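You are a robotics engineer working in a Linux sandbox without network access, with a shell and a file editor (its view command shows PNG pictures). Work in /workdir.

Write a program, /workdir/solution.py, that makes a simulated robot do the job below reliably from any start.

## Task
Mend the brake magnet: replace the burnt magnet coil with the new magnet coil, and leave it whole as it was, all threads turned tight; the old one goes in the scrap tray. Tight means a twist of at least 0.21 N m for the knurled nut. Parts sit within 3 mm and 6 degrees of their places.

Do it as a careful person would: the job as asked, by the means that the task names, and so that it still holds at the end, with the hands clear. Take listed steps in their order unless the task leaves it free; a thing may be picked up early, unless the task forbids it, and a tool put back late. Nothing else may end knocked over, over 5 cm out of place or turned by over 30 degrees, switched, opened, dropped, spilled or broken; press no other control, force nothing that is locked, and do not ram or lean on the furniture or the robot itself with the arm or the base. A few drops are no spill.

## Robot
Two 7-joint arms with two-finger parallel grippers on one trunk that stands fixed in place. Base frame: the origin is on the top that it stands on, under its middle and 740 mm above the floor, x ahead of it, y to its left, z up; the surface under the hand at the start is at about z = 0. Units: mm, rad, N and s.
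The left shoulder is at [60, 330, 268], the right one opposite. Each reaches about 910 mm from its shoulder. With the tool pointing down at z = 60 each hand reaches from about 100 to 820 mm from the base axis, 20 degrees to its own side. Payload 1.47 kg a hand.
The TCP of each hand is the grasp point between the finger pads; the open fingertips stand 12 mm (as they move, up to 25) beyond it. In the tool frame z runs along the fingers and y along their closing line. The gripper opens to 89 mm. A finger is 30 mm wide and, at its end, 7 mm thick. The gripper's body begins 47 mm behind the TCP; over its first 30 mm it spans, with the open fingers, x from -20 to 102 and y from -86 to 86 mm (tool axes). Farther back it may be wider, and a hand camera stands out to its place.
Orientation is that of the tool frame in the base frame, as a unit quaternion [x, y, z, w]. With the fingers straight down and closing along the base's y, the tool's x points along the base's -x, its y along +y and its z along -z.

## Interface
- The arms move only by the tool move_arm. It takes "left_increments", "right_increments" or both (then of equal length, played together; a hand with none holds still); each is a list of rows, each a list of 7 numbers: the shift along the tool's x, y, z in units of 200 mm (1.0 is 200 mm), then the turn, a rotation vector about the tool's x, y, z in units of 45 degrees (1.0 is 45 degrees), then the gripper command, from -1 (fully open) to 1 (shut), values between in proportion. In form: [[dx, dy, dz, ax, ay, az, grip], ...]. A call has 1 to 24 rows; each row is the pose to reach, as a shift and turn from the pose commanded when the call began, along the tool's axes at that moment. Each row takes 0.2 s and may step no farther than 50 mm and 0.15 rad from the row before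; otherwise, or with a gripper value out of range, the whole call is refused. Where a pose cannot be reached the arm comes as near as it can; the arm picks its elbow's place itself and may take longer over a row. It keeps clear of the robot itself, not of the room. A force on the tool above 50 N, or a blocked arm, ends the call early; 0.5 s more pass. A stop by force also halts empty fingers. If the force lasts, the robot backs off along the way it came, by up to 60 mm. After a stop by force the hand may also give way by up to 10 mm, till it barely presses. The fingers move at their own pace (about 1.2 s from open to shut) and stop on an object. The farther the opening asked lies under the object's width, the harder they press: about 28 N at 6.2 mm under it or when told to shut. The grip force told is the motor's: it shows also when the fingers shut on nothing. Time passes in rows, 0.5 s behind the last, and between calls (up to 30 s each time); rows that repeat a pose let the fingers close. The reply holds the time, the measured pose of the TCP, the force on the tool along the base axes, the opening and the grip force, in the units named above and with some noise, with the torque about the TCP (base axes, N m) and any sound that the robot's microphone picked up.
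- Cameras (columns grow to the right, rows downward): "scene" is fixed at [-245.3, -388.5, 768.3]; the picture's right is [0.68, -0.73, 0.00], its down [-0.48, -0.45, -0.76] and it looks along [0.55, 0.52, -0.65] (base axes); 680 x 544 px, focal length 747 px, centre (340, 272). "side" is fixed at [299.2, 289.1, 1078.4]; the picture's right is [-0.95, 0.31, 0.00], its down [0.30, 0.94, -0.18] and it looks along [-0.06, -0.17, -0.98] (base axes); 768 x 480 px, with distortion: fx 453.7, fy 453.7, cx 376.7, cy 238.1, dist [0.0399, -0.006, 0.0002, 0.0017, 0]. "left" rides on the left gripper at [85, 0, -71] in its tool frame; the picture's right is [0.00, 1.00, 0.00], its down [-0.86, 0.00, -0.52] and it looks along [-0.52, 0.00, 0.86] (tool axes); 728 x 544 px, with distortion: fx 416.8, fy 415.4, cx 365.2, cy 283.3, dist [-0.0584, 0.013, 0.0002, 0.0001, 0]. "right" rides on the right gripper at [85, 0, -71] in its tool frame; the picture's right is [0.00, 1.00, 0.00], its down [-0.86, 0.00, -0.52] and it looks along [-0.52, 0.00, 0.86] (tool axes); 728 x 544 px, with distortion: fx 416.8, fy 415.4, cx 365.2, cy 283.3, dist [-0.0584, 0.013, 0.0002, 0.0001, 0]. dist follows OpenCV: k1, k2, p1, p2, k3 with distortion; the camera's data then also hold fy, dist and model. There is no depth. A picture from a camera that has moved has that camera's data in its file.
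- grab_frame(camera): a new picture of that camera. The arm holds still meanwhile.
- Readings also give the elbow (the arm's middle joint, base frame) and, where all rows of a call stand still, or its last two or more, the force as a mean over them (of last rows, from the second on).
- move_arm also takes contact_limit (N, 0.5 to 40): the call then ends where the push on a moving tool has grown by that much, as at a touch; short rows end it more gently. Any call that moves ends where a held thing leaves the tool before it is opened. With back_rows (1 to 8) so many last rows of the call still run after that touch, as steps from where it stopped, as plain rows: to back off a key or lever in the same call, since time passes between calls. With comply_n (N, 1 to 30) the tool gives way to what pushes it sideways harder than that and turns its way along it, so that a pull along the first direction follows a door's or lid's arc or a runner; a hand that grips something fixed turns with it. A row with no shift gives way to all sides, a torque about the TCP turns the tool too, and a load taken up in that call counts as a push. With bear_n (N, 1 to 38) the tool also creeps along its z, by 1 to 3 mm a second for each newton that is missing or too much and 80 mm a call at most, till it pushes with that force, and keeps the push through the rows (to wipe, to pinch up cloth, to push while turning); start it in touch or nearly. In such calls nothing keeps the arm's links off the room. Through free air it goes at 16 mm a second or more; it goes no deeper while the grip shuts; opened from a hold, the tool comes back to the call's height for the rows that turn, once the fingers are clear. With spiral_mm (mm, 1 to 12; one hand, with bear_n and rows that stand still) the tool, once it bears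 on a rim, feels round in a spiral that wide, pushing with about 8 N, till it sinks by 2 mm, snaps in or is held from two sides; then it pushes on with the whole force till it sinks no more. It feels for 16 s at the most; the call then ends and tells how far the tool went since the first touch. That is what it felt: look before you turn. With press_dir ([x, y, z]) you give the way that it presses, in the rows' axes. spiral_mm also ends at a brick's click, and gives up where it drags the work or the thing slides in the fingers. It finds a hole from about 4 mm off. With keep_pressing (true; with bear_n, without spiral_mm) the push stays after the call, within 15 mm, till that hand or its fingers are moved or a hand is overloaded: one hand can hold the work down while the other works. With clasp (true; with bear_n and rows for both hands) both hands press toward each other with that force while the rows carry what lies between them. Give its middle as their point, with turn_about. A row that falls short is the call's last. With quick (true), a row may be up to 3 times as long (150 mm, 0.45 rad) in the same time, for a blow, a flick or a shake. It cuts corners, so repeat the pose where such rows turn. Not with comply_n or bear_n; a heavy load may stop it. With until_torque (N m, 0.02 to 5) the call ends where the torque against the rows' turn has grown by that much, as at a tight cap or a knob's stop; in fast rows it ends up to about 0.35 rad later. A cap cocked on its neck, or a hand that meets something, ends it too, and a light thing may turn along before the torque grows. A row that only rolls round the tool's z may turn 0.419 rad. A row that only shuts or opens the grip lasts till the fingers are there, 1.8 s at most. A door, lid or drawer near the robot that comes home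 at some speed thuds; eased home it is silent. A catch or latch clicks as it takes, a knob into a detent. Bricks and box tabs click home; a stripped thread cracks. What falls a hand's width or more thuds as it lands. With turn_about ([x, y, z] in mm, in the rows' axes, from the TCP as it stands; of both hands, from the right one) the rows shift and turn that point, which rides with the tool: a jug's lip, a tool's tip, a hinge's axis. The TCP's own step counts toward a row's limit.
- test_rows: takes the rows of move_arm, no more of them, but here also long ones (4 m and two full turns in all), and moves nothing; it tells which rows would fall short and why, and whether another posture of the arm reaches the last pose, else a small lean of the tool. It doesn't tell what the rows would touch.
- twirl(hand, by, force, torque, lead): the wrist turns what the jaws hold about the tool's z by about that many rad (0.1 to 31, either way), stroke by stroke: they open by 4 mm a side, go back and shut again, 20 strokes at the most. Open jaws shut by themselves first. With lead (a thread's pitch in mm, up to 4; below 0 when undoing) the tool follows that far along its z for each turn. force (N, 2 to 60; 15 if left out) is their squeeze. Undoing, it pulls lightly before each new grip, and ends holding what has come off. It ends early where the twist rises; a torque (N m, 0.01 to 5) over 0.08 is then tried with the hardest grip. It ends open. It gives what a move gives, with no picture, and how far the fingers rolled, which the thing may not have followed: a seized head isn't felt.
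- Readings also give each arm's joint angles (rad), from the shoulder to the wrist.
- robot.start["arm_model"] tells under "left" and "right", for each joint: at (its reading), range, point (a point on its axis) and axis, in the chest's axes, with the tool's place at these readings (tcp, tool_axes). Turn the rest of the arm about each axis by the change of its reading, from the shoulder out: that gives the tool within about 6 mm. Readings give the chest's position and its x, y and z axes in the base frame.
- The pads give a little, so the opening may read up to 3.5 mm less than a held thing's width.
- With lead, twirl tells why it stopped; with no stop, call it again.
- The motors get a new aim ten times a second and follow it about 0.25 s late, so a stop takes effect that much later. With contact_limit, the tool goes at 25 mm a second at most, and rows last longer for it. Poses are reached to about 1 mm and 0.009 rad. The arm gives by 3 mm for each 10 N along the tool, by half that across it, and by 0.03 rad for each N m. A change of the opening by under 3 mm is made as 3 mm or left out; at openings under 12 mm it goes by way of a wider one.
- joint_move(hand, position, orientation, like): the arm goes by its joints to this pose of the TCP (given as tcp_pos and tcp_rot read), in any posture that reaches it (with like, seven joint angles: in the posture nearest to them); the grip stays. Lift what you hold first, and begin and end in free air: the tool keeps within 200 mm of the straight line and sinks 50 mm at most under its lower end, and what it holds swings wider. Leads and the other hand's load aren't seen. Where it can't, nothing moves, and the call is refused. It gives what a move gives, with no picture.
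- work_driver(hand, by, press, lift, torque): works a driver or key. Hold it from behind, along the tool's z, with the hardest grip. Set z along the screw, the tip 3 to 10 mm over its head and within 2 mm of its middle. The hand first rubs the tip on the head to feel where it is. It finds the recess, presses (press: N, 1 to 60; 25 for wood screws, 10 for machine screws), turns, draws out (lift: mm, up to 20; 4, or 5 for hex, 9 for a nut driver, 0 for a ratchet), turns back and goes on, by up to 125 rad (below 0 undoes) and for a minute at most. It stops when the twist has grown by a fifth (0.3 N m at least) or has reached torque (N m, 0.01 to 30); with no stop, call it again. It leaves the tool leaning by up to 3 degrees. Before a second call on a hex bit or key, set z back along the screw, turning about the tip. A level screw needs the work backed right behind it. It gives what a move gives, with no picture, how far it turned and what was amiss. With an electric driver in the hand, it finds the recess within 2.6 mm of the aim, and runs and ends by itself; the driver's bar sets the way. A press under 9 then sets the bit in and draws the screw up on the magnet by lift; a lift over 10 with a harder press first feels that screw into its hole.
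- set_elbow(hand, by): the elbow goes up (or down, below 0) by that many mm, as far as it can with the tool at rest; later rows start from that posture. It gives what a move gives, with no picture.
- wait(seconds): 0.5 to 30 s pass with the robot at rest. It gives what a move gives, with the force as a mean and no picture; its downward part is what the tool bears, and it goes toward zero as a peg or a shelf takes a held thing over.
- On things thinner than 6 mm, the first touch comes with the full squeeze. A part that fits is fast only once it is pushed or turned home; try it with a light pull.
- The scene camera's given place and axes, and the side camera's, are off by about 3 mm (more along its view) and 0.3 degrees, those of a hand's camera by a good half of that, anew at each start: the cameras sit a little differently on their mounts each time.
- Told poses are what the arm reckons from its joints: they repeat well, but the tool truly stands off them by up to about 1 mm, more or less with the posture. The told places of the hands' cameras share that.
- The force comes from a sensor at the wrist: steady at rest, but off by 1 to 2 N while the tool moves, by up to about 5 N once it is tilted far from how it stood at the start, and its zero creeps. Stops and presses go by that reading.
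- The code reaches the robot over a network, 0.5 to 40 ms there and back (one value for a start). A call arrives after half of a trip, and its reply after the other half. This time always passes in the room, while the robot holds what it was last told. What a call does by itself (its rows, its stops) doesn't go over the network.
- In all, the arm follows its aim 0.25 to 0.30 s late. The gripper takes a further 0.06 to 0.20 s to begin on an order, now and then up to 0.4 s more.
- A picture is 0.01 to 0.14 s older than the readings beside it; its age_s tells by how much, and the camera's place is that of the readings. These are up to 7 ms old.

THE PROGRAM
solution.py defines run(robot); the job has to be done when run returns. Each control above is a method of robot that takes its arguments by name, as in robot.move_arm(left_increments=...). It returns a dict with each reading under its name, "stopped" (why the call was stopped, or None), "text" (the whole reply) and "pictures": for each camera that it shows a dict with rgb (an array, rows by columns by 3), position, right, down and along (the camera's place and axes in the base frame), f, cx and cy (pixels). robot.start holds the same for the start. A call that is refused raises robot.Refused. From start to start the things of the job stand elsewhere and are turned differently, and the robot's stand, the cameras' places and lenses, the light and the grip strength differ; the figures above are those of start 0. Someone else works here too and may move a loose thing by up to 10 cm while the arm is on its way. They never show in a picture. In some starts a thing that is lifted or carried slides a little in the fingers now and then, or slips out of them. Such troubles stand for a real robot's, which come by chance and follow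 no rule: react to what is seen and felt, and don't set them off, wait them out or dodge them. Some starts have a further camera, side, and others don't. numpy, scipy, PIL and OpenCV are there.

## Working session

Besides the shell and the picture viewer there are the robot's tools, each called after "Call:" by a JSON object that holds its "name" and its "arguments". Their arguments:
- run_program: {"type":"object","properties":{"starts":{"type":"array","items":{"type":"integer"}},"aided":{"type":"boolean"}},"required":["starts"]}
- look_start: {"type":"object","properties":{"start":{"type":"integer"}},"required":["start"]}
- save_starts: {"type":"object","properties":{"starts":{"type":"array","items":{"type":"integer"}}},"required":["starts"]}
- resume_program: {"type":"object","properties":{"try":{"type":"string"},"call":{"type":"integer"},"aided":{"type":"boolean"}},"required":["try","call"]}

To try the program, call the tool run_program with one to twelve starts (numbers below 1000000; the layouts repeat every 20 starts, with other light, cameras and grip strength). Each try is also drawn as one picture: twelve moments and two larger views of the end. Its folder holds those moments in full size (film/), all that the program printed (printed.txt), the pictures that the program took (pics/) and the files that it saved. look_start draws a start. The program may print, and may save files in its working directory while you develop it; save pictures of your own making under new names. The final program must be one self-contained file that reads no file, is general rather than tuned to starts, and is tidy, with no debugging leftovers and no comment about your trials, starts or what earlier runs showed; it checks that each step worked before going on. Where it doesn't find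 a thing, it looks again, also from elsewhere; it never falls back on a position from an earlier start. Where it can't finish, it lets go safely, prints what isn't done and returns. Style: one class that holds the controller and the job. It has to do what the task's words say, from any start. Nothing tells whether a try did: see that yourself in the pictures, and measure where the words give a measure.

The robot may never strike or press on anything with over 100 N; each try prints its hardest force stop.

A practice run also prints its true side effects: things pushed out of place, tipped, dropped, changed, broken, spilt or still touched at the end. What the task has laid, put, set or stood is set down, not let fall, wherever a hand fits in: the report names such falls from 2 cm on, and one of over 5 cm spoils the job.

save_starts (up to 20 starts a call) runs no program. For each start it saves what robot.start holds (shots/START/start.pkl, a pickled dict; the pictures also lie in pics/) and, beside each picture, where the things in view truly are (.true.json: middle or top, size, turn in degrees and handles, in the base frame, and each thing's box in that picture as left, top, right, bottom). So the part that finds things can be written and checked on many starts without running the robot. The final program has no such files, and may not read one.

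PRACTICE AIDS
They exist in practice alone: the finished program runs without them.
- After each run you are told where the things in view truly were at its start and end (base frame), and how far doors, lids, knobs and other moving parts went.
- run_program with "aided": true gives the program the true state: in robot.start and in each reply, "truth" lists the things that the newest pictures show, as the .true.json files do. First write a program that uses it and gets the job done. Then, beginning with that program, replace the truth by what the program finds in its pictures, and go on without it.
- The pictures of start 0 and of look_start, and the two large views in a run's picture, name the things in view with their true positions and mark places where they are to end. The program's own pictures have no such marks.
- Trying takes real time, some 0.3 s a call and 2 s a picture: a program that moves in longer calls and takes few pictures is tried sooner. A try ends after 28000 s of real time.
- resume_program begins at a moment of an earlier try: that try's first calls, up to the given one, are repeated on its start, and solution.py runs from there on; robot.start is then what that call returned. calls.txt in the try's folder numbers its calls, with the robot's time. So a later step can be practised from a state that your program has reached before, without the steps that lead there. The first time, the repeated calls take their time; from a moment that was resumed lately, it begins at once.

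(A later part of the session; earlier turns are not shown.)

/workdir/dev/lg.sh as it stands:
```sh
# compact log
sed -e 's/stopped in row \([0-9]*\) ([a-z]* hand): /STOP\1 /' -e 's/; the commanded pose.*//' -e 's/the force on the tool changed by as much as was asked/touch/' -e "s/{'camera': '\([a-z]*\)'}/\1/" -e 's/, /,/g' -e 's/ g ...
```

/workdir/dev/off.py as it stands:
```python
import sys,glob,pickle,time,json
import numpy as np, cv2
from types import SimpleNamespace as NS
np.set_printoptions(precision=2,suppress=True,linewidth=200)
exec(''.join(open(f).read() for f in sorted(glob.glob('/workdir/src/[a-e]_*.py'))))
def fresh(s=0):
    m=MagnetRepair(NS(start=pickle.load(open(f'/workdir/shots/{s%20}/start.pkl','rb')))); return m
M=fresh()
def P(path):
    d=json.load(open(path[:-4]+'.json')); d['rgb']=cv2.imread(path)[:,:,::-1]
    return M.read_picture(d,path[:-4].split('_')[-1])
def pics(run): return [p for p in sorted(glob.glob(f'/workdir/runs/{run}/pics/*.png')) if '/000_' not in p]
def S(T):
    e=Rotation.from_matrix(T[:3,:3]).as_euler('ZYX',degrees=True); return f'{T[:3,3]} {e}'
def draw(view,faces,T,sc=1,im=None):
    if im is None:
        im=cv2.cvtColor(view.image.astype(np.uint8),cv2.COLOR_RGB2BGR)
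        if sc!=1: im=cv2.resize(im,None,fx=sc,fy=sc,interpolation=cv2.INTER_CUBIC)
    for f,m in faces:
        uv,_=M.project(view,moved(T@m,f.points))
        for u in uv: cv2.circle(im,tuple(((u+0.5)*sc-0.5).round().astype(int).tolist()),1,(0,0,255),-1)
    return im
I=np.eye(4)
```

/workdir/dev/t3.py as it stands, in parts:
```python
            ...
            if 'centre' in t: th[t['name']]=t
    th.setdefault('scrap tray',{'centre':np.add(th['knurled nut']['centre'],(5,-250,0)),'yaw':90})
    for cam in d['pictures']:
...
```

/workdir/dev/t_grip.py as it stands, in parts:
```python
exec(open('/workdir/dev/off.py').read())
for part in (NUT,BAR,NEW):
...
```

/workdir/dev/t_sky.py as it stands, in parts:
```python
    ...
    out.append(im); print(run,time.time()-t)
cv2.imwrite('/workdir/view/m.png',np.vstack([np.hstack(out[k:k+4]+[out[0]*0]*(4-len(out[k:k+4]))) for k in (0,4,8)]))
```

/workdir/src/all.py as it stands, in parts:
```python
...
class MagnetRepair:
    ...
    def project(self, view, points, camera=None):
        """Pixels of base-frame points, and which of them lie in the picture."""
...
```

```bash
cd /workdir; for s in 0 2 8 12; do echo == $s; grep -h 'slipped\|missed\|candidate\|found\|TRUE {\|not where' runs/017_start$s/trace.txt | uniq | sed "s/'name': //; s/'centre': //; s/'foot_top_z'.*//" | cut -c1-130 | awk '!/candidate/ || ($NF>0.55)' | head -24; done; grep -h 'magnet \[' runs/017*/trace.txt
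```

```text
== 0
trying again: the burnt coil slipped out of the fingers
   TRUE {'burnt magnet coil', [420.0, -191.0, 24.0], 'yaw': -135.0, 'tilt': 0, 
   candidate [ 418.96 -191.96   24.68   -0.01    0.01    0.79] [0.   0.01 1.  ] 0.6132467795132446
   candidate [ 418.95 -191.93   24.66   -0.01   -0.01   -2.35] [0.   0.01 1.  ] 0.6043091242789437
   candidate [ 418.95 -191.93   24.66   -0.01    0.01    0.79] [0.   0.01 1.  ] 0.6043116428956294
   candidate [ 418.96 -191.96   24.68   -0.01    0.01    0.79] [0.   0.01 1.  ] 0.6132467795132446
   found [[   0.      0.      1.  ]
trying again: the burnt coil was missed
   TRUE {'burnt magnet coil', [389.0, -245.0, 24.0], 'yaw': -85.0, 'tilt': 0, 
   candidate [ 389.09 -244.86   25.84   -0.     -0.01    1.66] [-0.01 -0.    1.  ] 0.5767934087914901
   candidate [ 389.1  -244.86   25.84   -0.     -0.01    1.66] [-0.01 -0.    1.  ] 0.5754081868407145
   candidate [ 389.1  -244.86   25.84   -0.     -0.01    1.66] [-0.01 -0.    1.  ] 0.5769177213659832
   candidate [ 389.1  -244.86   25.84   -0.     -0.01    1.66] [-0.01 -0.    1.  ] 0.5754060440167414
   candidate [ 389.1  -244.86   25.84   -0.     -0.01    1.66] [-0.01 -0.    1.  ] 0.5769177213659832
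   found [[   0.      0.      1.  ]
trying again: the burnt coil slipped out of the fingers
   TRUE {'burnt magnet coil', [416.0, -190.0, 24.0], 'yaw': -45.0, 'tilt': 0, 
   candidate [ 415.76 -189.34   24.02   -0.     -0.02    2.35] [-0.01 -0.01  1.  ] 0.7645563381395428
   candidate [ 414.79 -189.47   24.03    0.      0.      2.35] [0. 0. 1.] 0.6854351679777838
   candidate [ 414.79 -189.47   24.03    0.      0.      2.35] [0. 0. 1.] 0.6854378594031859
   candidate [ 414.79 -189.47   24.03    0.      0.      2.35] [0. 0. 1.] 0.6854366666822742
   found [[   0.      0.      1.  ]
trying again: the burnt coil slipped out of the fingers
   TRUE {'burnt magnet coil', [419.0, -189.0, 24.0], 'yaw': -45.0, 'tilt': 0, 
== 2
   found [[   0.     -0.      1.  ]
trying again: the burnt coil slipped out of the fingers
   TRUE {'burnt magnet coil', [284.0, -43.0, 24.0], 'yaw': 78.0, 'tilt': 0, 
   candidate [283.95 -44.14  24.73   0.01  -0.     1.36] [ 0.   -0.01  1.  ] 0.713565200279408
   candidate [284.11 -44.43  24.43   0.    -0.02   1.35] [-0.01 -0.01  1.  ] 0.7001447234869118
   candidate [283.94 -44.14  24.73   0.01  -0.     1.36] [ 0.   -0.01  1.  ] 0.7145455687488019
   candidate [283.95 -44.14  24.73   0.01  -0.     1.36] [ 0.   -0.01  1.  ] 0.7148710722744864
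   candidate [284.11 -44.52  24.4    0.    -0.01   1.35] [-0.01 -0.01  1.  ] 0.7064479995034728
   found [[  0.     0.     1.  ]
trying again: the burnt coil slipped out of the fingers
   TRUE {'burnt magnet coil', [304.0, -255.0, 24.0], 'yaw': 177.0, 'tilt': 0, 
   found [[   0.     -0.      1.  ]
trying again: the burnt coil slipped out of the fingers
   TRUE {'burnt magnet coil', [332.0, -62.0, 24.0], 'yaw': -155.0, 'tilt': 180, 
   TRUE {'scrap tray', [200.0, -200.0, 15.0], 'yaw': -90.0, 'tilt': 0, 
   TRUE {'burnt magnet coil', [332.0, -62.0, 24.0], 'yaw': -155.0, 'tilt': 180, 
   TRUE {'scrap tray', [200.0, -200.0, 15.0], 'yaw': -90.0, 'tilt': 0, 
   TRUE {'burnt magnet coil', [332.0, -62.0, 24.0], 'yaw': -155.0, 'tilt': 180, 
   TRUE {'scrap tray', [200.0, -200.0, 15.0], 'yaw': -90.0, 'tilt': 0, 
   TRUE {'burnt magnet coil', [332.0, -62.0, 24.0], 'yaw': -155.0, 'tilt': 180, 
   TRUE {'scrap tray', [200.0, -200.0, 15.0], 'yaw': -90.0, 'tilt': 0, 
   TRUE {'burnt magnet coil', [332.0, -62.0, 24.0], 'yaw': -155.0, 'tilt': 180, 
   TRUE {'scrap tray', [200.0, -200.0, 15.0], 'yaw': -90.0, 'tilt': 0, 
   TRUE {'burnt magnet coil', [332.0, -62.0, 24.0], 'yaw': -155.0, 'tilt': 180, 
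== 8
trying again: the keeper bar slipped out of the fingers
   TRUE {'keeper bar', [328.0, -90.0, 8.0], 'yaw': -89.0, 'tilt': 0, 
   candidate [326.14 -90.84  10.6    0.01   0.02   1.58] [0.02 0.01 1.  ] 0.5831111433723544
   found [[  0.     0.     1.  ]
trying again: the burnt coil slipped out of the fingers
   TRUE {'burnt magnet coil', [260.0, -216.0, 24.0], 'yaw': 118.0, 'tilt': 0, 
   found [[   0.01   -0.1     0.99]
   found [[   0.     -0.      1.  ]
trying again: the burnt coil was missed
   TRUE {'burnt magnet coil', [314.0, 214.0, 24.0], 'yaw': -85.0, 'tilt': 0, 
   found [[  0.    0.    1. ]
trying again: the burnt coil slipped out of the fingers
   TRUE {'burnt magnet coil', [311.0, -250.0, 24.0], 'yaw': -90.0, 'tilt': 0, 
   candidate [ 308.72 -250.29   25.95    0.03   -0.01    1.57] [ 0.01 -0.02  1.  ] 0.5595574552758347
   found [[   0.      0.      1.  ]
trying again: the burnt coil slipped out of the fingers
   TRUE {'burnt magnet coil', [312.0, -247.0, 24.0], 'yaw': -45.0, 'tilt': 0, 
   found [[   0.06   -0.03    1.  ]
   found [[   0.      0.      1.  ]
trying again: the burnt coil slipped out of the fingers
== 12
trying again: the burnt coil slipped out of the fingers
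   TRUE {'burnt magnet coil', [351.0, -103.0, 24.0], 'yaw': -87.0, 'tilt': 180, 
   candidate [ 349.9  -102.46   23.74    0.01   -0.01    1.61] [ 0.01 -0.01  1.  ] 0.7475419280906335
   candidate [ 349.9  -102.46   23.74    0.01   -0.01    1.61] [ 0.01 -0.01  1.  ] 0.7475379410709377
   candidate [ 349.91 -102.46   23.74    0.01   -0.01    1.61] [ 0.   -0.01  1.  ] 0.7490574828286396
   candidate [ 349.9  -102.47   23.74    0.01   -0.01    1.61] [ 0.01 -0.01  1.  ] 0.7489236086279144
   candidate [ 349.9  -102.46   23.74    0.01   -0.01    1.61] [ 0.01 -0.01  1.  ] 0.7519180438742923
   candidate [ 349.9  -102.46   23.74    0.01   -0.01    1.61] [ 0.01 -0.01  1.  ] 0.7489696100130839
   candidate [ 349.9  -102.47   23.74    0.01   -0.01    1.61] [ 0.01 -0.01  1.  ] 0.7489236086279144
   candidate [ 349.9  -102.46   23.74    0.01   -0.01    1.61] [ 0.01 -0.01  1.  ] 0.7489696100130839
   candidate [ 349.9  -102.46   23.74    0.01   -0.01    1.61] [ 0.01 -0.01  1.  ] 0.7505213455354356
   found [[   0.      0.      1.  ]
trying again: the burnt coil slipped out of the fingers
   TRUE {'burnt magnet coil', [338.0, -118.0, 24.0], 'yaw': 0.0, 'tilt': 180, 
   candidate [ 337.6  -119.08   27.01   -0.01    0.02   -0.  ] [0.02 0.01 1.  ] 0.5963030673097179
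   found [[   0.02    0.01    1.  ]
trying again: the burnt coil was missed
   TRUE {'burnt magnet coil', [410.0, -218.0, 24.0], 'yaw': 47.0, 'tilt': 180, 
 magnet [244.15 100.01  -0.     0.     0.     1.57] cam [-1.43  0.27 -0.28 -0.06  0.27  0.23] real 1876.5749864578247
 magnet [145.46  48.77   0.01   0.     0.     1.57] cam [ 0.88 -0.05  1.66 -0.16  0.1   0.02] real 2054.9658052921295
 magnet [196.13 149.52  -0.     0.     0.     1.57] cam [-0.18 -0.   -0.61 -0.25  0.41  0.24] real 1313.451693534851
 magnet [194.31  48.89  -0.01   0.     0.     1.57] cam [-2.39  0.76 -0.97 -0.21 -0.17 -0.03] real 2820.901054620743
 magnet [244.58 -99.63   0.01   0.     0.     1.57] cam [-0.97  0.69  2.63 -0.22  0.36  0.28] real 1666.384830236435
 magnet [145.36 100.02   0.     0.     0.     1.57] cam [-0.36 -0.26  0.76 -0.57  0.09  0.02] real 2118.801571369171
 magnet [245.8  100.35   0.01   0.     0.     1.57] cam [-1.42 -0.9   2.17 -0.06  0.07  0.09] real 1987.6127853393555
 magnet [144.13  49.79   0.01   0.     0.     1.57] cam [ 0.69 -0.66  1.65 -0.18  0.36  0.21] real 2453.825535297394
```

```bash
cd /workdir && for s in 0 2 5; do echo == $s; grep -h 'in hand\|held' runs/017_start$s/trace.txt | grep -v '^  \.' | head -20| cut -c1-110; done; sh dev/lg.sh runs/017_start11 | awk -F'F=\\[' '{split($2,a,/[],]/); if (a[1]^2+a[2]^2>9) print}' | grep -v 'unscrew\|take_nut' | head
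```

```text
== 0
   in hand knurled nut [-0.61 -0.18  0.22 -0.   -1.92 -0.  ] 0.76
   TRUE held [ 0.75 -0.71 19.8 ] 0
   in hand knurled nut [-1.14 -0.74  2.4  -0.   -2.34 -0.  ] 0.82
   held [-1.06 -0.74 21.94] [ 0.04 -0.   -1.  ]
   in hand keeper bar [-0.19 -0.23 -0.3  -0.03  0.01 -0.09] 0.65
   TRUE held [-0.56 -0.5  20.8 ] 0
   in hand keeper bar [-0.72 -0.83  5.03 -0.    2.17  0.05] 0.63
   held [-0.62 -0.84 24.03] [-0.04 -0.   -1.  ]
   in hand burnt coil [-0.19 -0.37  0.29 -0.02 -0.33  0.02] 0.64
   TRUE held [-0.75 -0.42 16.5 ] 0
   TRUE held [ 0.6  -0.06 16.7 ] 0
   TRUE held [ 1.18 -0.27 16.6 ] 0
   in hand burnt coil [ 0.29 -1.21  0.53 -0.02 -0.15  0.  ] 0.73
   held [ 0.34 -1.21 17.33] [ 0. -0. -1.]
   TRUE held [ 2.    0.18 16.4 ] 0
   TRUE held [ 2.02 -0.27 16.6 ] 0
   in hand burnt coil [ 0.14 -0.88  0.19 -0.02 -0.09 -0.05] 0.65
   held [ 1.58 -0.88 16.79] [ 0. -0. -1.]
   TRUE held [-0.16  0.51 15.9 ] 0
   TRUE held [ 0.03  0.76 16.8 ] 0
== 2
   in hand knurled nut [-2.4   0.31  1.67 -0.   -3.24 -0.  ] 0.8
   TRUE held [ 1.08 -0.32 19.4 ] 0
   in hand knurled nut [-0.27 -1.14  0.26 -0.   -0.34 -0.  ] 0.8
   held [-0.26 -1.14 19.77] [ 0.01 -0.   -1.  ]
   in hand keeper bar [-0.35  0.1  -0.76  0.   -0.38  0.03] 0.66
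   TRUE held [-0.21  0.96 19.5 ] 0
   in hand keeper bar [-0.29 -0.99  0.73  0.01 -0.21  0.4 ] 0.56
   held [-0.95 -0.99 20.14] [ 0.  0. -1.]
   in hand burnt coil [-0.59  0.48 -0.1  -0.02 -0.29  0.06] 0.73
   TRUE held [-0.06  0.22 26.5 ] 7
   TRUE held [-0.3  -0.61 26.4 ] 7
   in hand burnt coil [ 0.24 -0.96 10.03 -0.03 -6.84 -0.13] 0.73
   held [ 0.48 -0.96 26.94] [ 0.12 -0.   -0.99]
   TRUE held [ 0.29  0.06 19.9 ] 1
   TRUE held [ 0.22 -0.25 20.3 ] 1
   TRUE held [ 1.2  -0.21 20.1 ] 1
   TRUE held [-0.04  0.64 20.3 ] 1
   TRUE held [ 0.17  0.13 22.2 ] 3
   TRUE held [ 0.57 -0.27 22.6 ] 3
   TRUE held [-0.2   0.75 22.5 ] 3
== 5
   in hand knurled nut [-2.57  0.58  2.09  0.   -4.27 -0.  ] 0.71
   TRUE held [ 0.23 -0.32 18.9 ] 0
   in hand knurled nut [-1.23 -0.1   0.61 -0.   -0.46 -0.  ] 0.76
   held [-1.18 -0.1  20.2 ] [ 0.01 -0.   -1.  ]
   in hand keeper bar [ 0.29  0.01 -0.32  0.02 -0.49 -0.01] 0.61
   TRUE held [-0.45  0.1  18.7 ] 0
   in hand keeper bar [-1.2   0.52  2.3   0.   -1.66  0.5 ] 0.61
   held [-1.59  0.52 21.51] [ 0.03  0.   -1.  ]
   in hand burnt coil [-0.35  0.32  0.83  0.01 -0.88  0.01] 0.62
   TRUE held [ 0.47  0.03 16.8 ] 0
   TRUE held [ 0.46 -0.7  16.2 ] 0
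   in hand burnt coil [-1.34 -0.06  0.36 -0.02  0.02  0.05] 0.48
   held [-0.89 -0.06 16.58] [-0. -0. -1.]
   TRUE held [ 1.91 -0.22 16.9 ] 0
   TRUE held [ 2.33 -0.37 17.11] 0
   in hand burnt coil [ 0.24  0.59  2.61 -0.06 -0.06  0.05] 0.55
   held [ 1.19  0.59 19.81] [ 0. -0. -1.]
   TRUE held [ 1.24 -0.05 15.6 ] 0
   TRUE held [ 0.84  0.17 16.1 ] 0
   in hand burnt coil [-0.55  0.27 -0.05 -0.01  0.05  0.04] 0.5
  .195 359s l jaws<pick<scrap_old_coil n1 p=[324.6,-237.5,54.6] yaw=225.0 t=1 F=[2.1,-2.8,10.0] Tz=0.0 w=57.1 q3=0.8 the left forearm leant on something,up to 35 N hardest press of base,trun
  .373 624s l jaws<pick<scrap_old_coil n1 p=[323.7,-229.9,56.9] yaw=-90.0 t=2 F=[-3.3,0.3,4.9] Tz=0.02 w=56.9 q3=0.8 the left forearm leant on something,up to 37 N hardest press of base,trun
  .618 1000s l jaws<pick<scrap_old_coil n1 p=[320.6,-244.3,48.2] yaw=269.9 t=1 F=[-0.6,-3.4,8.9] Tz=-0.01 w=56.9 q3=0.8 the left forearm leant on something,up to 20 N hardest press of base,t
```

```bash
cd /workdir && sh dev/lg.sh runs/017_start12 170 | grep -B3 -A5 'slipped' | grep -v TRUE | head -24; sh dev/lg.sh runs/017_start2 170 | grep -B1 'slipped' | grep -v '^trying\|^--'; sh dev/lg.sh runs/017_start2 170 | grep 'TRUE {' | sed "s/'foot.*//" | uniq -c | grep -v tray | tail -4; cat > dev/crop.py <<'E'
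exec(open('/workdir/dev/off.py').read())
run=sys.argv[1]; c=np.array(eval(sys.argv[2]),float); ns=[int(a) for a in sys.argv[3:]]
ps=[p for p in pics(run)]
ps.sort(key=lambda p:int(p.split('/')[-1].split('_')[0]))
log=[l for l in open(f'/workdir/runs/{run}/trace.txt') if ' pic ' in l]
num=[int(l.split()[0][1:]) for l in log]
out=[]
for n in ns:
    v=P(ps[num.index(n)]); u,_=M.project(v,c); im=v.image.astype(np.uint8)[:,:,::-1]
    out.append(cv2.resize(cv2.getRectSubPix(im,(200,200),tuple(u.astype(float))),None,fx=1.5,fy=1.5,interpolation=cv2.INTER_CUBIC))
out+= [out[0]*0]*(-len(out)%6 if len(out)>6 else 0)
cv2.imwrite('/workdir/view/m.png',np.vstack([np.hstack(out[k:k+6]) for k in range(0,len(out),6)]))
E
```

```text
  .178 338s l jaws<pick<scrap_old_coil n1 p=[349.5,-119.4,41.0] yaw=269.4 t=0 F=[-2.4,1.3,1.2] Tz=-0.01 w=56.7 q3=0.7
  .179 340s l slide<pick<scrap_old_coil n10 p=[350.4,-119.3,170.3] yaw=269.4 t=0 F=[0.2,0.1,-3.7] Tz=0.0 w=56.7 q3=0.9
  .181 342s l travel<look_from<look_at<find_tray n10 p=[238.3,-79.0,225.5] yaw=258.2 t=0 F=[0.0,0.1,-0.1] Tz=-0.01 w=27.3 q3=1.1 STOP7 the held thing left the tool
trying again: the burnt coil slipped out of the fingers
  .182 344s l jaws<stand_clear n1 p=[238.2,-79.2,225.5] yaw=258.1 t=0 F=[-0.2,-0.1,0.0] Tz=-0.01 w=41.3 q3=1.1
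looking for the burnt coil
  .183 346s l jaws<look_round<search<locate n1 p=[238.2,-79.1,225.4] yaw=258.2 t=0 F=[-0.3,0.1,-0.1] Tz=0.0 w=88.8 q3=1.1
  .185 349s l travel<look_from<look_round<search n15 p=[181.7,-37.6,229.6] yaw=143.5 t=0 F=[0.0,0.0,0.0] Tz=0.0 w=88.8 q3=0.7
  .186 pic left picture<look_from<look_round<search
--
   held [ 0.22 -0.35 16.43] [ 0.02 -0.   -1.  ]
  .266 512s r travel<set_down<park<scrap_old_coil n1 p=[341.3,-119.4,96.3] yaw=180.0 t=1 F=[-0.4,0.1,0.3] Tz=0.0 w=55.1 q3=-0.4
  .267 512s r slide<lower<set_down<park n9 p=[340.8,-119.5,94.1] yaw=180.1 t=1 F=[-0.5,-0.2,0.1] Tz=-0.01 w=31.6 q3=-0.4 STOP1 the held thing left the tool
trying again: the burnt coil slipped out of the fingers
  .268 514s r jaws<stand_clear n1 p=[340.7,-119.6,93.9] yaw=180.0 t=1 F=[-0.4,-0.4,0.0] Tz=0.0 w=45.1 q3=-0.4
  .269 515s r slide<rise_to<stand_clear n4 p=[340.4,-119.9,170.4] yaw=180.0 t=1 F=[-0.5,0.0,-0.1] Tz=-0.01 w=45.1 q3=-0.4
looking for the burnt coil
  .270 517s r jaws<look_round<search<locate n1 p=[340.4,-119.7,170.2] yaw=180.0 t=1 F=[-0.6,-0.2,-0.3] Tz=0.0 w=88.8 q3=-0.4
  .272 518s r travel<look_from<look_round<search n4 p=[270.8,-127.7,230.1] yaw=186.9 t=0 F=[-0.6,-0.2,-0.3] Tz=0.01 w=88.8 q3=-0.3
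  .331 576s r travel<look_from<look_at<find_tray n17 p=[273.6,-87.6,178.8] yaw=77.2 t=0 F=[0.0,0.0,0.1] Tz=-0.02 w=12.5 q3=0.1 heard: thud STOP11 the held thing left the 
  .387 692s l travel<look_from<look_at<find_tray n9 p=[263.1,-226.7,216.3] yaw=172.4 t=0 F=[0.8,-0.5,0.3] Tz=-0.03 w=0.0 q3=1.0 heard: thud STOP6 the held thing left the 
  .539 936s l travel<survey<search<locate n10 p=[251.0,-5.8,340.8] yaw=169.7 t=0 F=[0.0,-0.8,0.0] Tz=-0.03 w=20.4 q3=2.3 heard: thud STOP10 the held thing left the tool
  .620 1084s l slide<pick<scrap_old_coil n10 p=[343.2,-270.5,102.0] yaw=-90.0 t=0 F=[0.4,-0.5,0.2] Tz=-0.03 w=0.0 q3=0.9 STOP5 the held thing left the tool
  .703 1207s l travel<survey<search<locate n10 p=[250.0,0.1,344.8] yaw=170.0 t=0 F=[0.6,-0.4,-0.2] Tz=-0.03 w=18.5 q3=0.8 heard: thud STOP10 the held thing left the tool
      1    TRUE {'name': 'burnt magnet coil','centre': [367.0,109.0,29.0],'yaw': -151.0,'tilt': 90,
      1    TRUE {'name': 'burnt magnet coil','centre': [367.0,109.0,29.0],'yaw': -151.0,'tilt': 90,
      1    TRUE {'name': 'burnt magnet coil','centre': [367.0,109.0,29.0],'yaw': -151.0,'tilt': 90,
      6    TRUE {'name': 'burnt magnet coil','centre': [350.0,-288.0,24.0],'yaw': 66.0,'tilt': 180,
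```

```bash
cd /workdir && wc -l src/*.py && cat src/a_head.py src/b_vision.py
```

```text
   155 src/a_head.py
  1235 src/all.py
   151 src/b_vision.py
   259 src/c_motion.py
   196 src/d_find.py
   474 src/e_handle.py
  2470 total
"""Mend the brake magnet: swap its burnt coil for the new one and close it up again.

Lengths are in mm. Poses are 4 x 4 matrices in the base frame. A part's own frame has its
origin in its middle, z up and x along the magnet's long side when it is in place.
"""
from itertools import islice, product
from types import SimpleNamespace as Record

import cv2
import numpy as np
from numpy.linalg import inv, norm
from scipy import ndimage
from scipy.spatial.transform import Rotation


def pose(x=0.0, y=0.0, z=0.0, yaw=0.0, pitch=0.0, roll=0.0):
    """A pose from a place and angles in degrees."""
    matrix = np.eye(4)
    matrix[:3, :3] = Rotation.from_euler("ZYX", [yaw, pitch, roll], degrees=True).as_matrix()
    matrix[:3, 3] = x, y, z
    return matrix


def screw(twist):
    """A pose from a shift and a rotation vector."""
    matrix = pose(*twist[:3])
    matrix[:3, :3] = Rotation.from_rotvec(twist[3:]).as_matrix()
    return matrix


def twist_of(matrix):
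    """The shift and the rotation vector of a pose."""
    return np.r_[matrix[:3, 3], Rotation.from_matrix(matrix[:3, :3]).as_rotvec()]


def at_height(matrix, height):
    return pose(z=height - matrix[2, 3]) @ matrix


def distance(first, second):
    """How far two poses are apart, a degree counting as about a millimetre."""
    return norm(twist_of(inv(first) @ second) * np.repeat([1, 60], 3))


def tilt_of(matrix):
    """The degrees by which a pose's z is off pointing down."""
    return np.degrees(np.arccos(np.clip(-matrix[2, 2], -1, 1)))


def underside(part, where):
    """How far a part reaches below its middle at this pose."""
    up = abs(where[2, :3])
    return (up @ part.size if part is not NUT else norm(up[:2]) * part.size[0] + up[2] * part.size[2]) / 2


def moved(matrix, points):
    return points @ matrix[:3, :3].T + matrix[:3, 3]


def wrapped(degrees):
    return (degrees + 180.0) % 360.0 - 180.0


def angle_of(vector):
    return np.degrees(np.arctan2(vector[1], vector[0]))


def lattice(low, high, step):
    """Points that fill a box, its faces included."""
    axes = [np.linspace(a, b, int(np.ceil((b - a) / step)) + 1) for a, b in zip(low, high)]
    return np.stack(np.meshgrid(*axes, indexing="ij"), -1).reshape(-1, len(axes))


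def face(top, colour, *rims):
    """The top face of a thing, as edge points and points of its coloured area.

    The first rim is the outline, the others are holes. Each is a rounded rectangle: (middle
    along x, half length, half width, corner radius, depth of the edge under the top, further
    depth of the edge that shows where the side is turned to the camera).
    """
    edges = []
    area = lattice(np.negative(rims[0][1:3]), rims[0][1:3], 1.5)
    for number, (middle, half_x, half_y, radius, depth, side) in enumerate(rims):
        sign = -1 if number else 1
        core = np.array([half_x, half_y]) - radius
        angles = np.linspace(0, 2 * np.pi, 721)
        normals = np.c_[np.cos(angles), np.sin(angles)]
        line = np.sign(normals.round(9)) * core + radius * normals
        length = np.r_[0, np.cumsum(norm(np.diff(line, axis=0), axis=1))]
        count = max(12, 4 * int(length[-1] / 8))
        stations = (np.arange(count) + 0.5) * length[-1] / count
        x, y, angle = (np.interp(stations, length, values) for values in (*line.T, angles))
        zero = np.zeros(count)
        edges.append(np.c_[x + middle, y, zero + top - depth,
                           sign * np.cos(angle), sign * np.sin(angle), zero, zero + side])
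        beyond = norm(np.maximum(abs(area - (middle, 0)) - core, 0), axis=1) - radius
        area = area[sign * beyond < -1.0]
    edges = np.vstack(edges)
    return Record(top=top, colour=colour, points=edges[:, :3], normals=edges[:, 3:6],
                  side=edges[:, 6], area=area, round=rims[0][1] == rims[0][3])


FLANGE = (0, 26.8, 28.3, 8.0, 0.1, 1.7), (0, 14.6, 17.6, 1.5, 0.0, 0.0)
NUT = Record(name="knurled nut", size=np.array([29.0, 29.0, 14.0]), seat=109.0,
             face=face(7.0, "brass", (0, 14.3, 14.3, 14.3, 0.8, 0), (0, 4.2, 4.2, 4.2, 0.7, 0)))
BAR = Record(name="keeper bar", size=np.array([112.0, 34.0, 16.0]), seat=94.0,
             face=face(8.0, "steel", (0, 55.9, 16.9, 1.5, 0.7, 0), (0, 4.6, 4.6, 4.6, 1.0, 0),
                       (49, 3.5, 3.5, 3.5, 1.0, 0), (-49, 3.5, 3.5, 3.5, 1.0, 0)))
OLD = Record(name="burnt coil", size=np.array([54.0, 57.0, 48.0]), seat=58.0,
             face=face(24.0, "burnt", *FLANGE))
NEW = Record(name="new coil", size=OLD.size, seat=OLD.seat,
             face=face(24.0, "cream", *FLANGE))
TRAY = Record(name="scrap tray", size=np.array([150.0, 120.0, 30.0]),
              face=face(15.0, "red", (0, 75.0, 60.0, 10.0, 0.0, 0.0)))


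PARTS = NUT, BAR, OLD, NEW, TRAY
CORE = [((-78, -38, 0), (78, 38, 18)), ((-60, -22, 0), (60, 22, 34)),
        ((-57, -17, 0), (57, 17, 95)), ((-4, -4, 0), (4, 4, 115))]
NUT_GRIP = 19.5         # from the nut's middle up to the TCP
PITCH = 1.25            # of the stud's thread
STROKE = 178.0          # degrees that the nut is turned with one grip
TIGHT = 0.21            # N m
HOVER = 170.0           # height of the TCP at which hand and load clear the magnet
HIGH = 345.0            # and at which they clear all that stands on the table
OPEN = 89.0
CELL = 10.0
AIR = lattice((0, -720, 5), (800, 720, 285), CELL).reshape(81, 145, 29, 3)
SURVEY = ((250, 0, 190), (240, 190, 212), (270, 200, 90), (350, 190, 10), (260, 130, -40),
          (380, -80, 0), (270, -110, 90))       # x, y and yaw of the right hand's viewpoints
WORK_AREA = (-20.0, -520.0), (620.0, 520.0)
Setback = InterruptedError      # a step went wrong and may be tried again


class MagnetRepair:
    """The controller of both arms and the job that they do."""

    def __init__(self, robot):
        self.robot, self.reply = robot, robot.start
        self.camera_error = {camera: np.zeros(6) for camera in robot.start["pictures"]}
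        chest = pose(*robot.start["chest position"])
        chest[:3, :3] = np.transpose(robot.start["chest axes"])
        self.arms = {}
        for self.hand, side in (("left", 1), ("right", -1)):
            shoulder = moved(chest, np.array(robot.start["arm_model"][self.hand]["point"][0]))
            self.arms[self.hand] = Record(side=side, shoulder=shoulder[:2], aim=self.tcp(), opening=OPEN)
        self.open_air = np.zeros(AIR.shape[:3], bool)
        self.strange = AIR[..., 2] < AIR[..., 2].max()
        self.magnet = None      # on the table, under the stud
        self.sweep = None       # the hand's yaw halfway through a stroke on the nut
        self.where = {part.name: None for part in PARTS}    # each thing's pose, where it is known
        self.lost_near = {}     # where to begin looking for it otherwise
        self.bias = {}          # what turns a held part's pose as seen into its true one, by hand and seat
        self.load = None        # the part in the fingers, and its pose in the tool frame

    # ------------------------------------------------------------------ pictures

    @staticmethod
    def read_picture(picture, camera):
        """A view: the picture, its lens, its told pose and what colour each pixel has."""
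        axes = np.array([picture["right"], picture["down"], picture["along"]], float).T
        told = pose(*picture["position"])
        told[:3, :3] = Rotation.from_matrix(axes).as_matrix()
        image = np.asarray(picture["rgb"], np.float32)
        red, green, blue = cv2.split(np.log(cv2.GaussianBlur(image, (0, 0), 0.8) + 6.0))
        cool, warm = green - red, green - blue
        table = (cool > 0.16) & (warm > 0.25 * cool) & (warm < 1.05 * cool) & (green > 3.8)
        light = green - (np.median(green[table]) if table.any() else 4.8)
        plain = (abs(cool) < 0.17) & (warm > -0.12) & (warm < 0.3)
        colours = {"table": table,
                   "brass": (warm > 0.33) & (cool < 0.08) & (cool > -0.4) & (light > -0.9),
                   "red": (cool < -0.3) & (warm < 0.35) & (red > 4.0),
                   "cream": plain & (light > -0.05),
                   "steel": plain & (light > -0.8),
                   "burnt": (cool < 0.03) & (cool > -0.45) & (light < -0.35)}
        return Record(camera=camera, told=told, image=image, colours=colours,
                      size=np.array(image.shape[1::-1]),
                      focus=np.array([picture["f"], picture.get("fy", picture["f"])], float),
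                      centre=np.array([picture["cx"], picture["cy"]], float),
                      dist=np.array(picture.get("dist", np.zeros(5)), float))

    def camera_pose(self, view):
        return view.told @ screw(self.camera_error[view.camera])

    def project(self, view, points, camera=None):
        """Pixels of base-frame points, and which of them lie in the picture."""
        local = moved(inv(self.camera_pose(view) if camera is None else camera), points)
        x, y = np.moveaxis(local[..., :2] / np.maximum(local[..., 2:], 1.0), -1, 0)
        k1, k2, p1, p2, k3 = view.dist
        square = x * x + y * y
        gain = 1 + square * (k1 + square * (k2 + square * k3))
        pixels = np.stack([x * gain + 2 * p1 * x * y + p2 * (square + 2 * x * x),
                           y * gain + 2 * p2 * x * y + p1 * (square + 2 * y * y)], -1)
        pixels = pixels * view.focus + view.centre
        inside = np.all((pixels > 1) & (pixels < view.size - 2), -1)
        return pixels, inside & (local[..., 2] > 20) & (square < 2)

    def shows(self, view, colour, points):
        """For each point, whether the view has that colour in its line of sight."""
        pixels, inside = self.project(view, points)
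        column, row = np.moveaxis(np.where(inside[..., None], pixels, 0).round().astype(int), -1, 0)
        return inside & view.colours[colour][row, column]

    def detect(self, view, face, frame, low, high):
        """The best matches (score, pose) of a face on a thing whose middle is in a frame's xy plane.

        The picture is redrawn as seen square on to the face's plane, between the corners low
        and high, and searched for the face's edges and colour at every turn.
        """
        radii = norm(face.points[:, :2], axis=1)
        step = max(1.5, radii.max() / 30)
        half = int(radii.max() / step) + 2
        xs, ys = (np.arange(a - half * step, b + half * step, step) for a, b in zip(low, high))
        plane = moved(frame, np.stack(np.meshgrid(xs, ys, [face.top]), -1)[:, :, 0])
        colour = self.shows(view, face.colour, plane).astype(np.float32)
        if colour.sum() * step ** 2 < 0.6 * len(face.area):
            return []
        pixels, inside = self.project(view, plane)
        picture = cv2.remap(np.sqrt(view.image), pixels.astype(np.float32), None, cv2.INTER_LINEAR,
                            borderMode=cv2.BORDER_REPLICATE)
        picture = cv2.GaussianBlur(picture, (0, 0), 0.8)
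        slope = cv2.Sobel(picture, -1, 1, 0) + 1j * cv2.Sobel(picture, -1, 0, 1)
        field = (slope ** 2).sum(-1) * inside
        field /= abs(field) + 30.0
        layers = [layer.astype(np.float32) for layer in (field.real, field.imag)] + [colour]

        def respond(layer, points, weights):
            kernel = np.zeros((2 * half + 1, 2 * half + 1), np.float32)
            column, row = (points / step + half).round().astype(int).T
            np.add.at(kernel, (row, column), weights / len(points))
            return cv2.filter2D(layer, -1, kernel, borderType=cv2.BORDER_CONSTANT)

        best, best_yaw = np.zeros(colour.shape), np.zeros(colour.shape)
        for yaw in np.arange(0, 180, 180 if face.round else 150 * step / radii.max()):
            turn = pose(yaw=yaw)[:2, :2].T
            points = face.points[:, :2] @ turn
            direction = (face.normals[:, :2] @ turn @ (1, 1j)) ** 2
            edges = respond(layers[0], points, direction.real) + respond(layers[1], points, direction.imag)
            score = edges * respond(layers[2], face.area @ turn, 1.0)
            best_yaw[score > best] = yaw
            best = np.maximum(best, score)
        peaks = (best > 0.3) & (best >= cv2.dilate(best, np.ones((half, half))))
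        matches = [(best[r, c], frame @ pose(xs[c], ys[r], 0, best_yaw[r, c])) for r, c in np.argwhere(peaks)]
        return sorted(matches, key=lambda match: -match[0])[:3]

    def trace_edges(self, view, face, where, reach):
        """Find the face's edges in a view within reach of where they are expected.

        Returns the model points, the pixels found, the edges' normals in mm per pixel and weights.
        """
        eye = moved(inv(where), self.camera_pose(view)[:3, 3])
        facing = ((eye - face.points) * face.normals).sum(1) > 0
        points = face.points - np.outer(facing * face.side, (0, 0, 1))
        offsets = np.arange(-reach - 0.6, reach + 0.61, 0.1)
        along = np.cross(face.normals, (0, 0, 1))
        probes = (points[:, None, None] + offsets[:, None, None] * face.normals[:, None, None]
                  + np.linspace(-1, 1, 5)[:, None] * along[:, None, None])
        pixels, inside = self.project(view, moved(where, probes))
        profile = cv2.remap(view.image, pixels.reshape(len(points), -1, 2).astype(np.float32),
                            None, cv2.INTER_LINEAR).reshape(*inside.shape, 3).mean(2)
        middle = pixels[:, :, 2]
        scale = norm(middle[:, -1] - middle[:, 0], axis=1) / (offsets[-1] - offsets[0])
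        width = max(1.5, 8.0 / np.median(scale))
        smooth = cv2.GaussianBlur(profile, (0, 1), width, borderType=cv2.BORDER_REPLICATE)
        contrast = norm(np.gradient(smooth, axis=1), axis=2) * width * 2.5
        peak = np.argmax(contrast * np.exp(-0.5 * (offsets / reach) ** 2), axis=1)
        rows = np.arange(len(points))
        for _ in range(4):
            around = np.clip(peak[:, None] + (-1, 0, 1), 0, len(offsets) - 1)
            peak = around[rows, np.argmax(contrast[rows[:, None], around], axis=1)]
        tangent = pixels[rows, peak, -1] - pixels[rows, peak, 0]
        normal = tangent[:, ::-1] * (1, -1) / (norm(tangent, axis=1) * scale + 1e-9)[:, None]
        strength = contrast[rows, peak] ** 2 / (profile.mean((1, 2)) + 10)
        weight = strength / (strength + 4.0) * inside.all((1, 2))
        return points, middle[rows, peak], normal, weight

    def fit(self, views, faces, start, spread, reach=4.0, calibrate=False):
        """Refine a pose so that the faces' edges meet those in the views: (pose, quality).

        faces holds (face, its pose in the fitted frame) and spread how far each of the six
        pose values may stray. With calibrate, the camera's mounting error is fitted as well.
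        """
        camera = views[0].camera
        prior = np.r_[spread, [2.0] * 3 + [0.004] * 3 if calibrate else []] ** -2.0
        values = np.zeros(len(prior))

        def misses(values, traces):
            where = start @ screw(values[:6])
            error = screw(values[6:] if calibrate else self.camera_error[camera])
            return np.concatenate([
                ((self.project(view, moved(where @ mount, points), view.told @ error)[0] - found) * normal).sum(1)
                for view, mount, points, found, normal, _ in traces])

        for reach in (reach, 0.6 * reach, 0.3 * reach + 0.4, 0.9, 0.7):
            traces = [(view, mount, *self.trace_edges(view, shape, start @ screw(values[:6]) @ mount, reach))
                      for view in views for shape, mount in faces]
            strength = np.concatenate([trace[-1] for trace in traces])
            for _ in range(3):
                miss = misses(values, traces)
                slopes = np.array([misses(values + step, traces) - miss for step in 1e-4 * np.eye(len(values))]) / 1e-4
                weighted = slopes * strength / (1 + (miss / (0.35 * reach)) ** 2) / 0.5 ** 2
                values -= np.linalg.solve(weighted @ slopes.T + np.diag(prior), weighted @ miss + prior * values)
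            if calibrate:
                self.camera_error[camera] = values[6:].copy()
        return start @ screw(values[:6]), np.mean(strength * (abs(misses(values, traces)) < 0.5))
```

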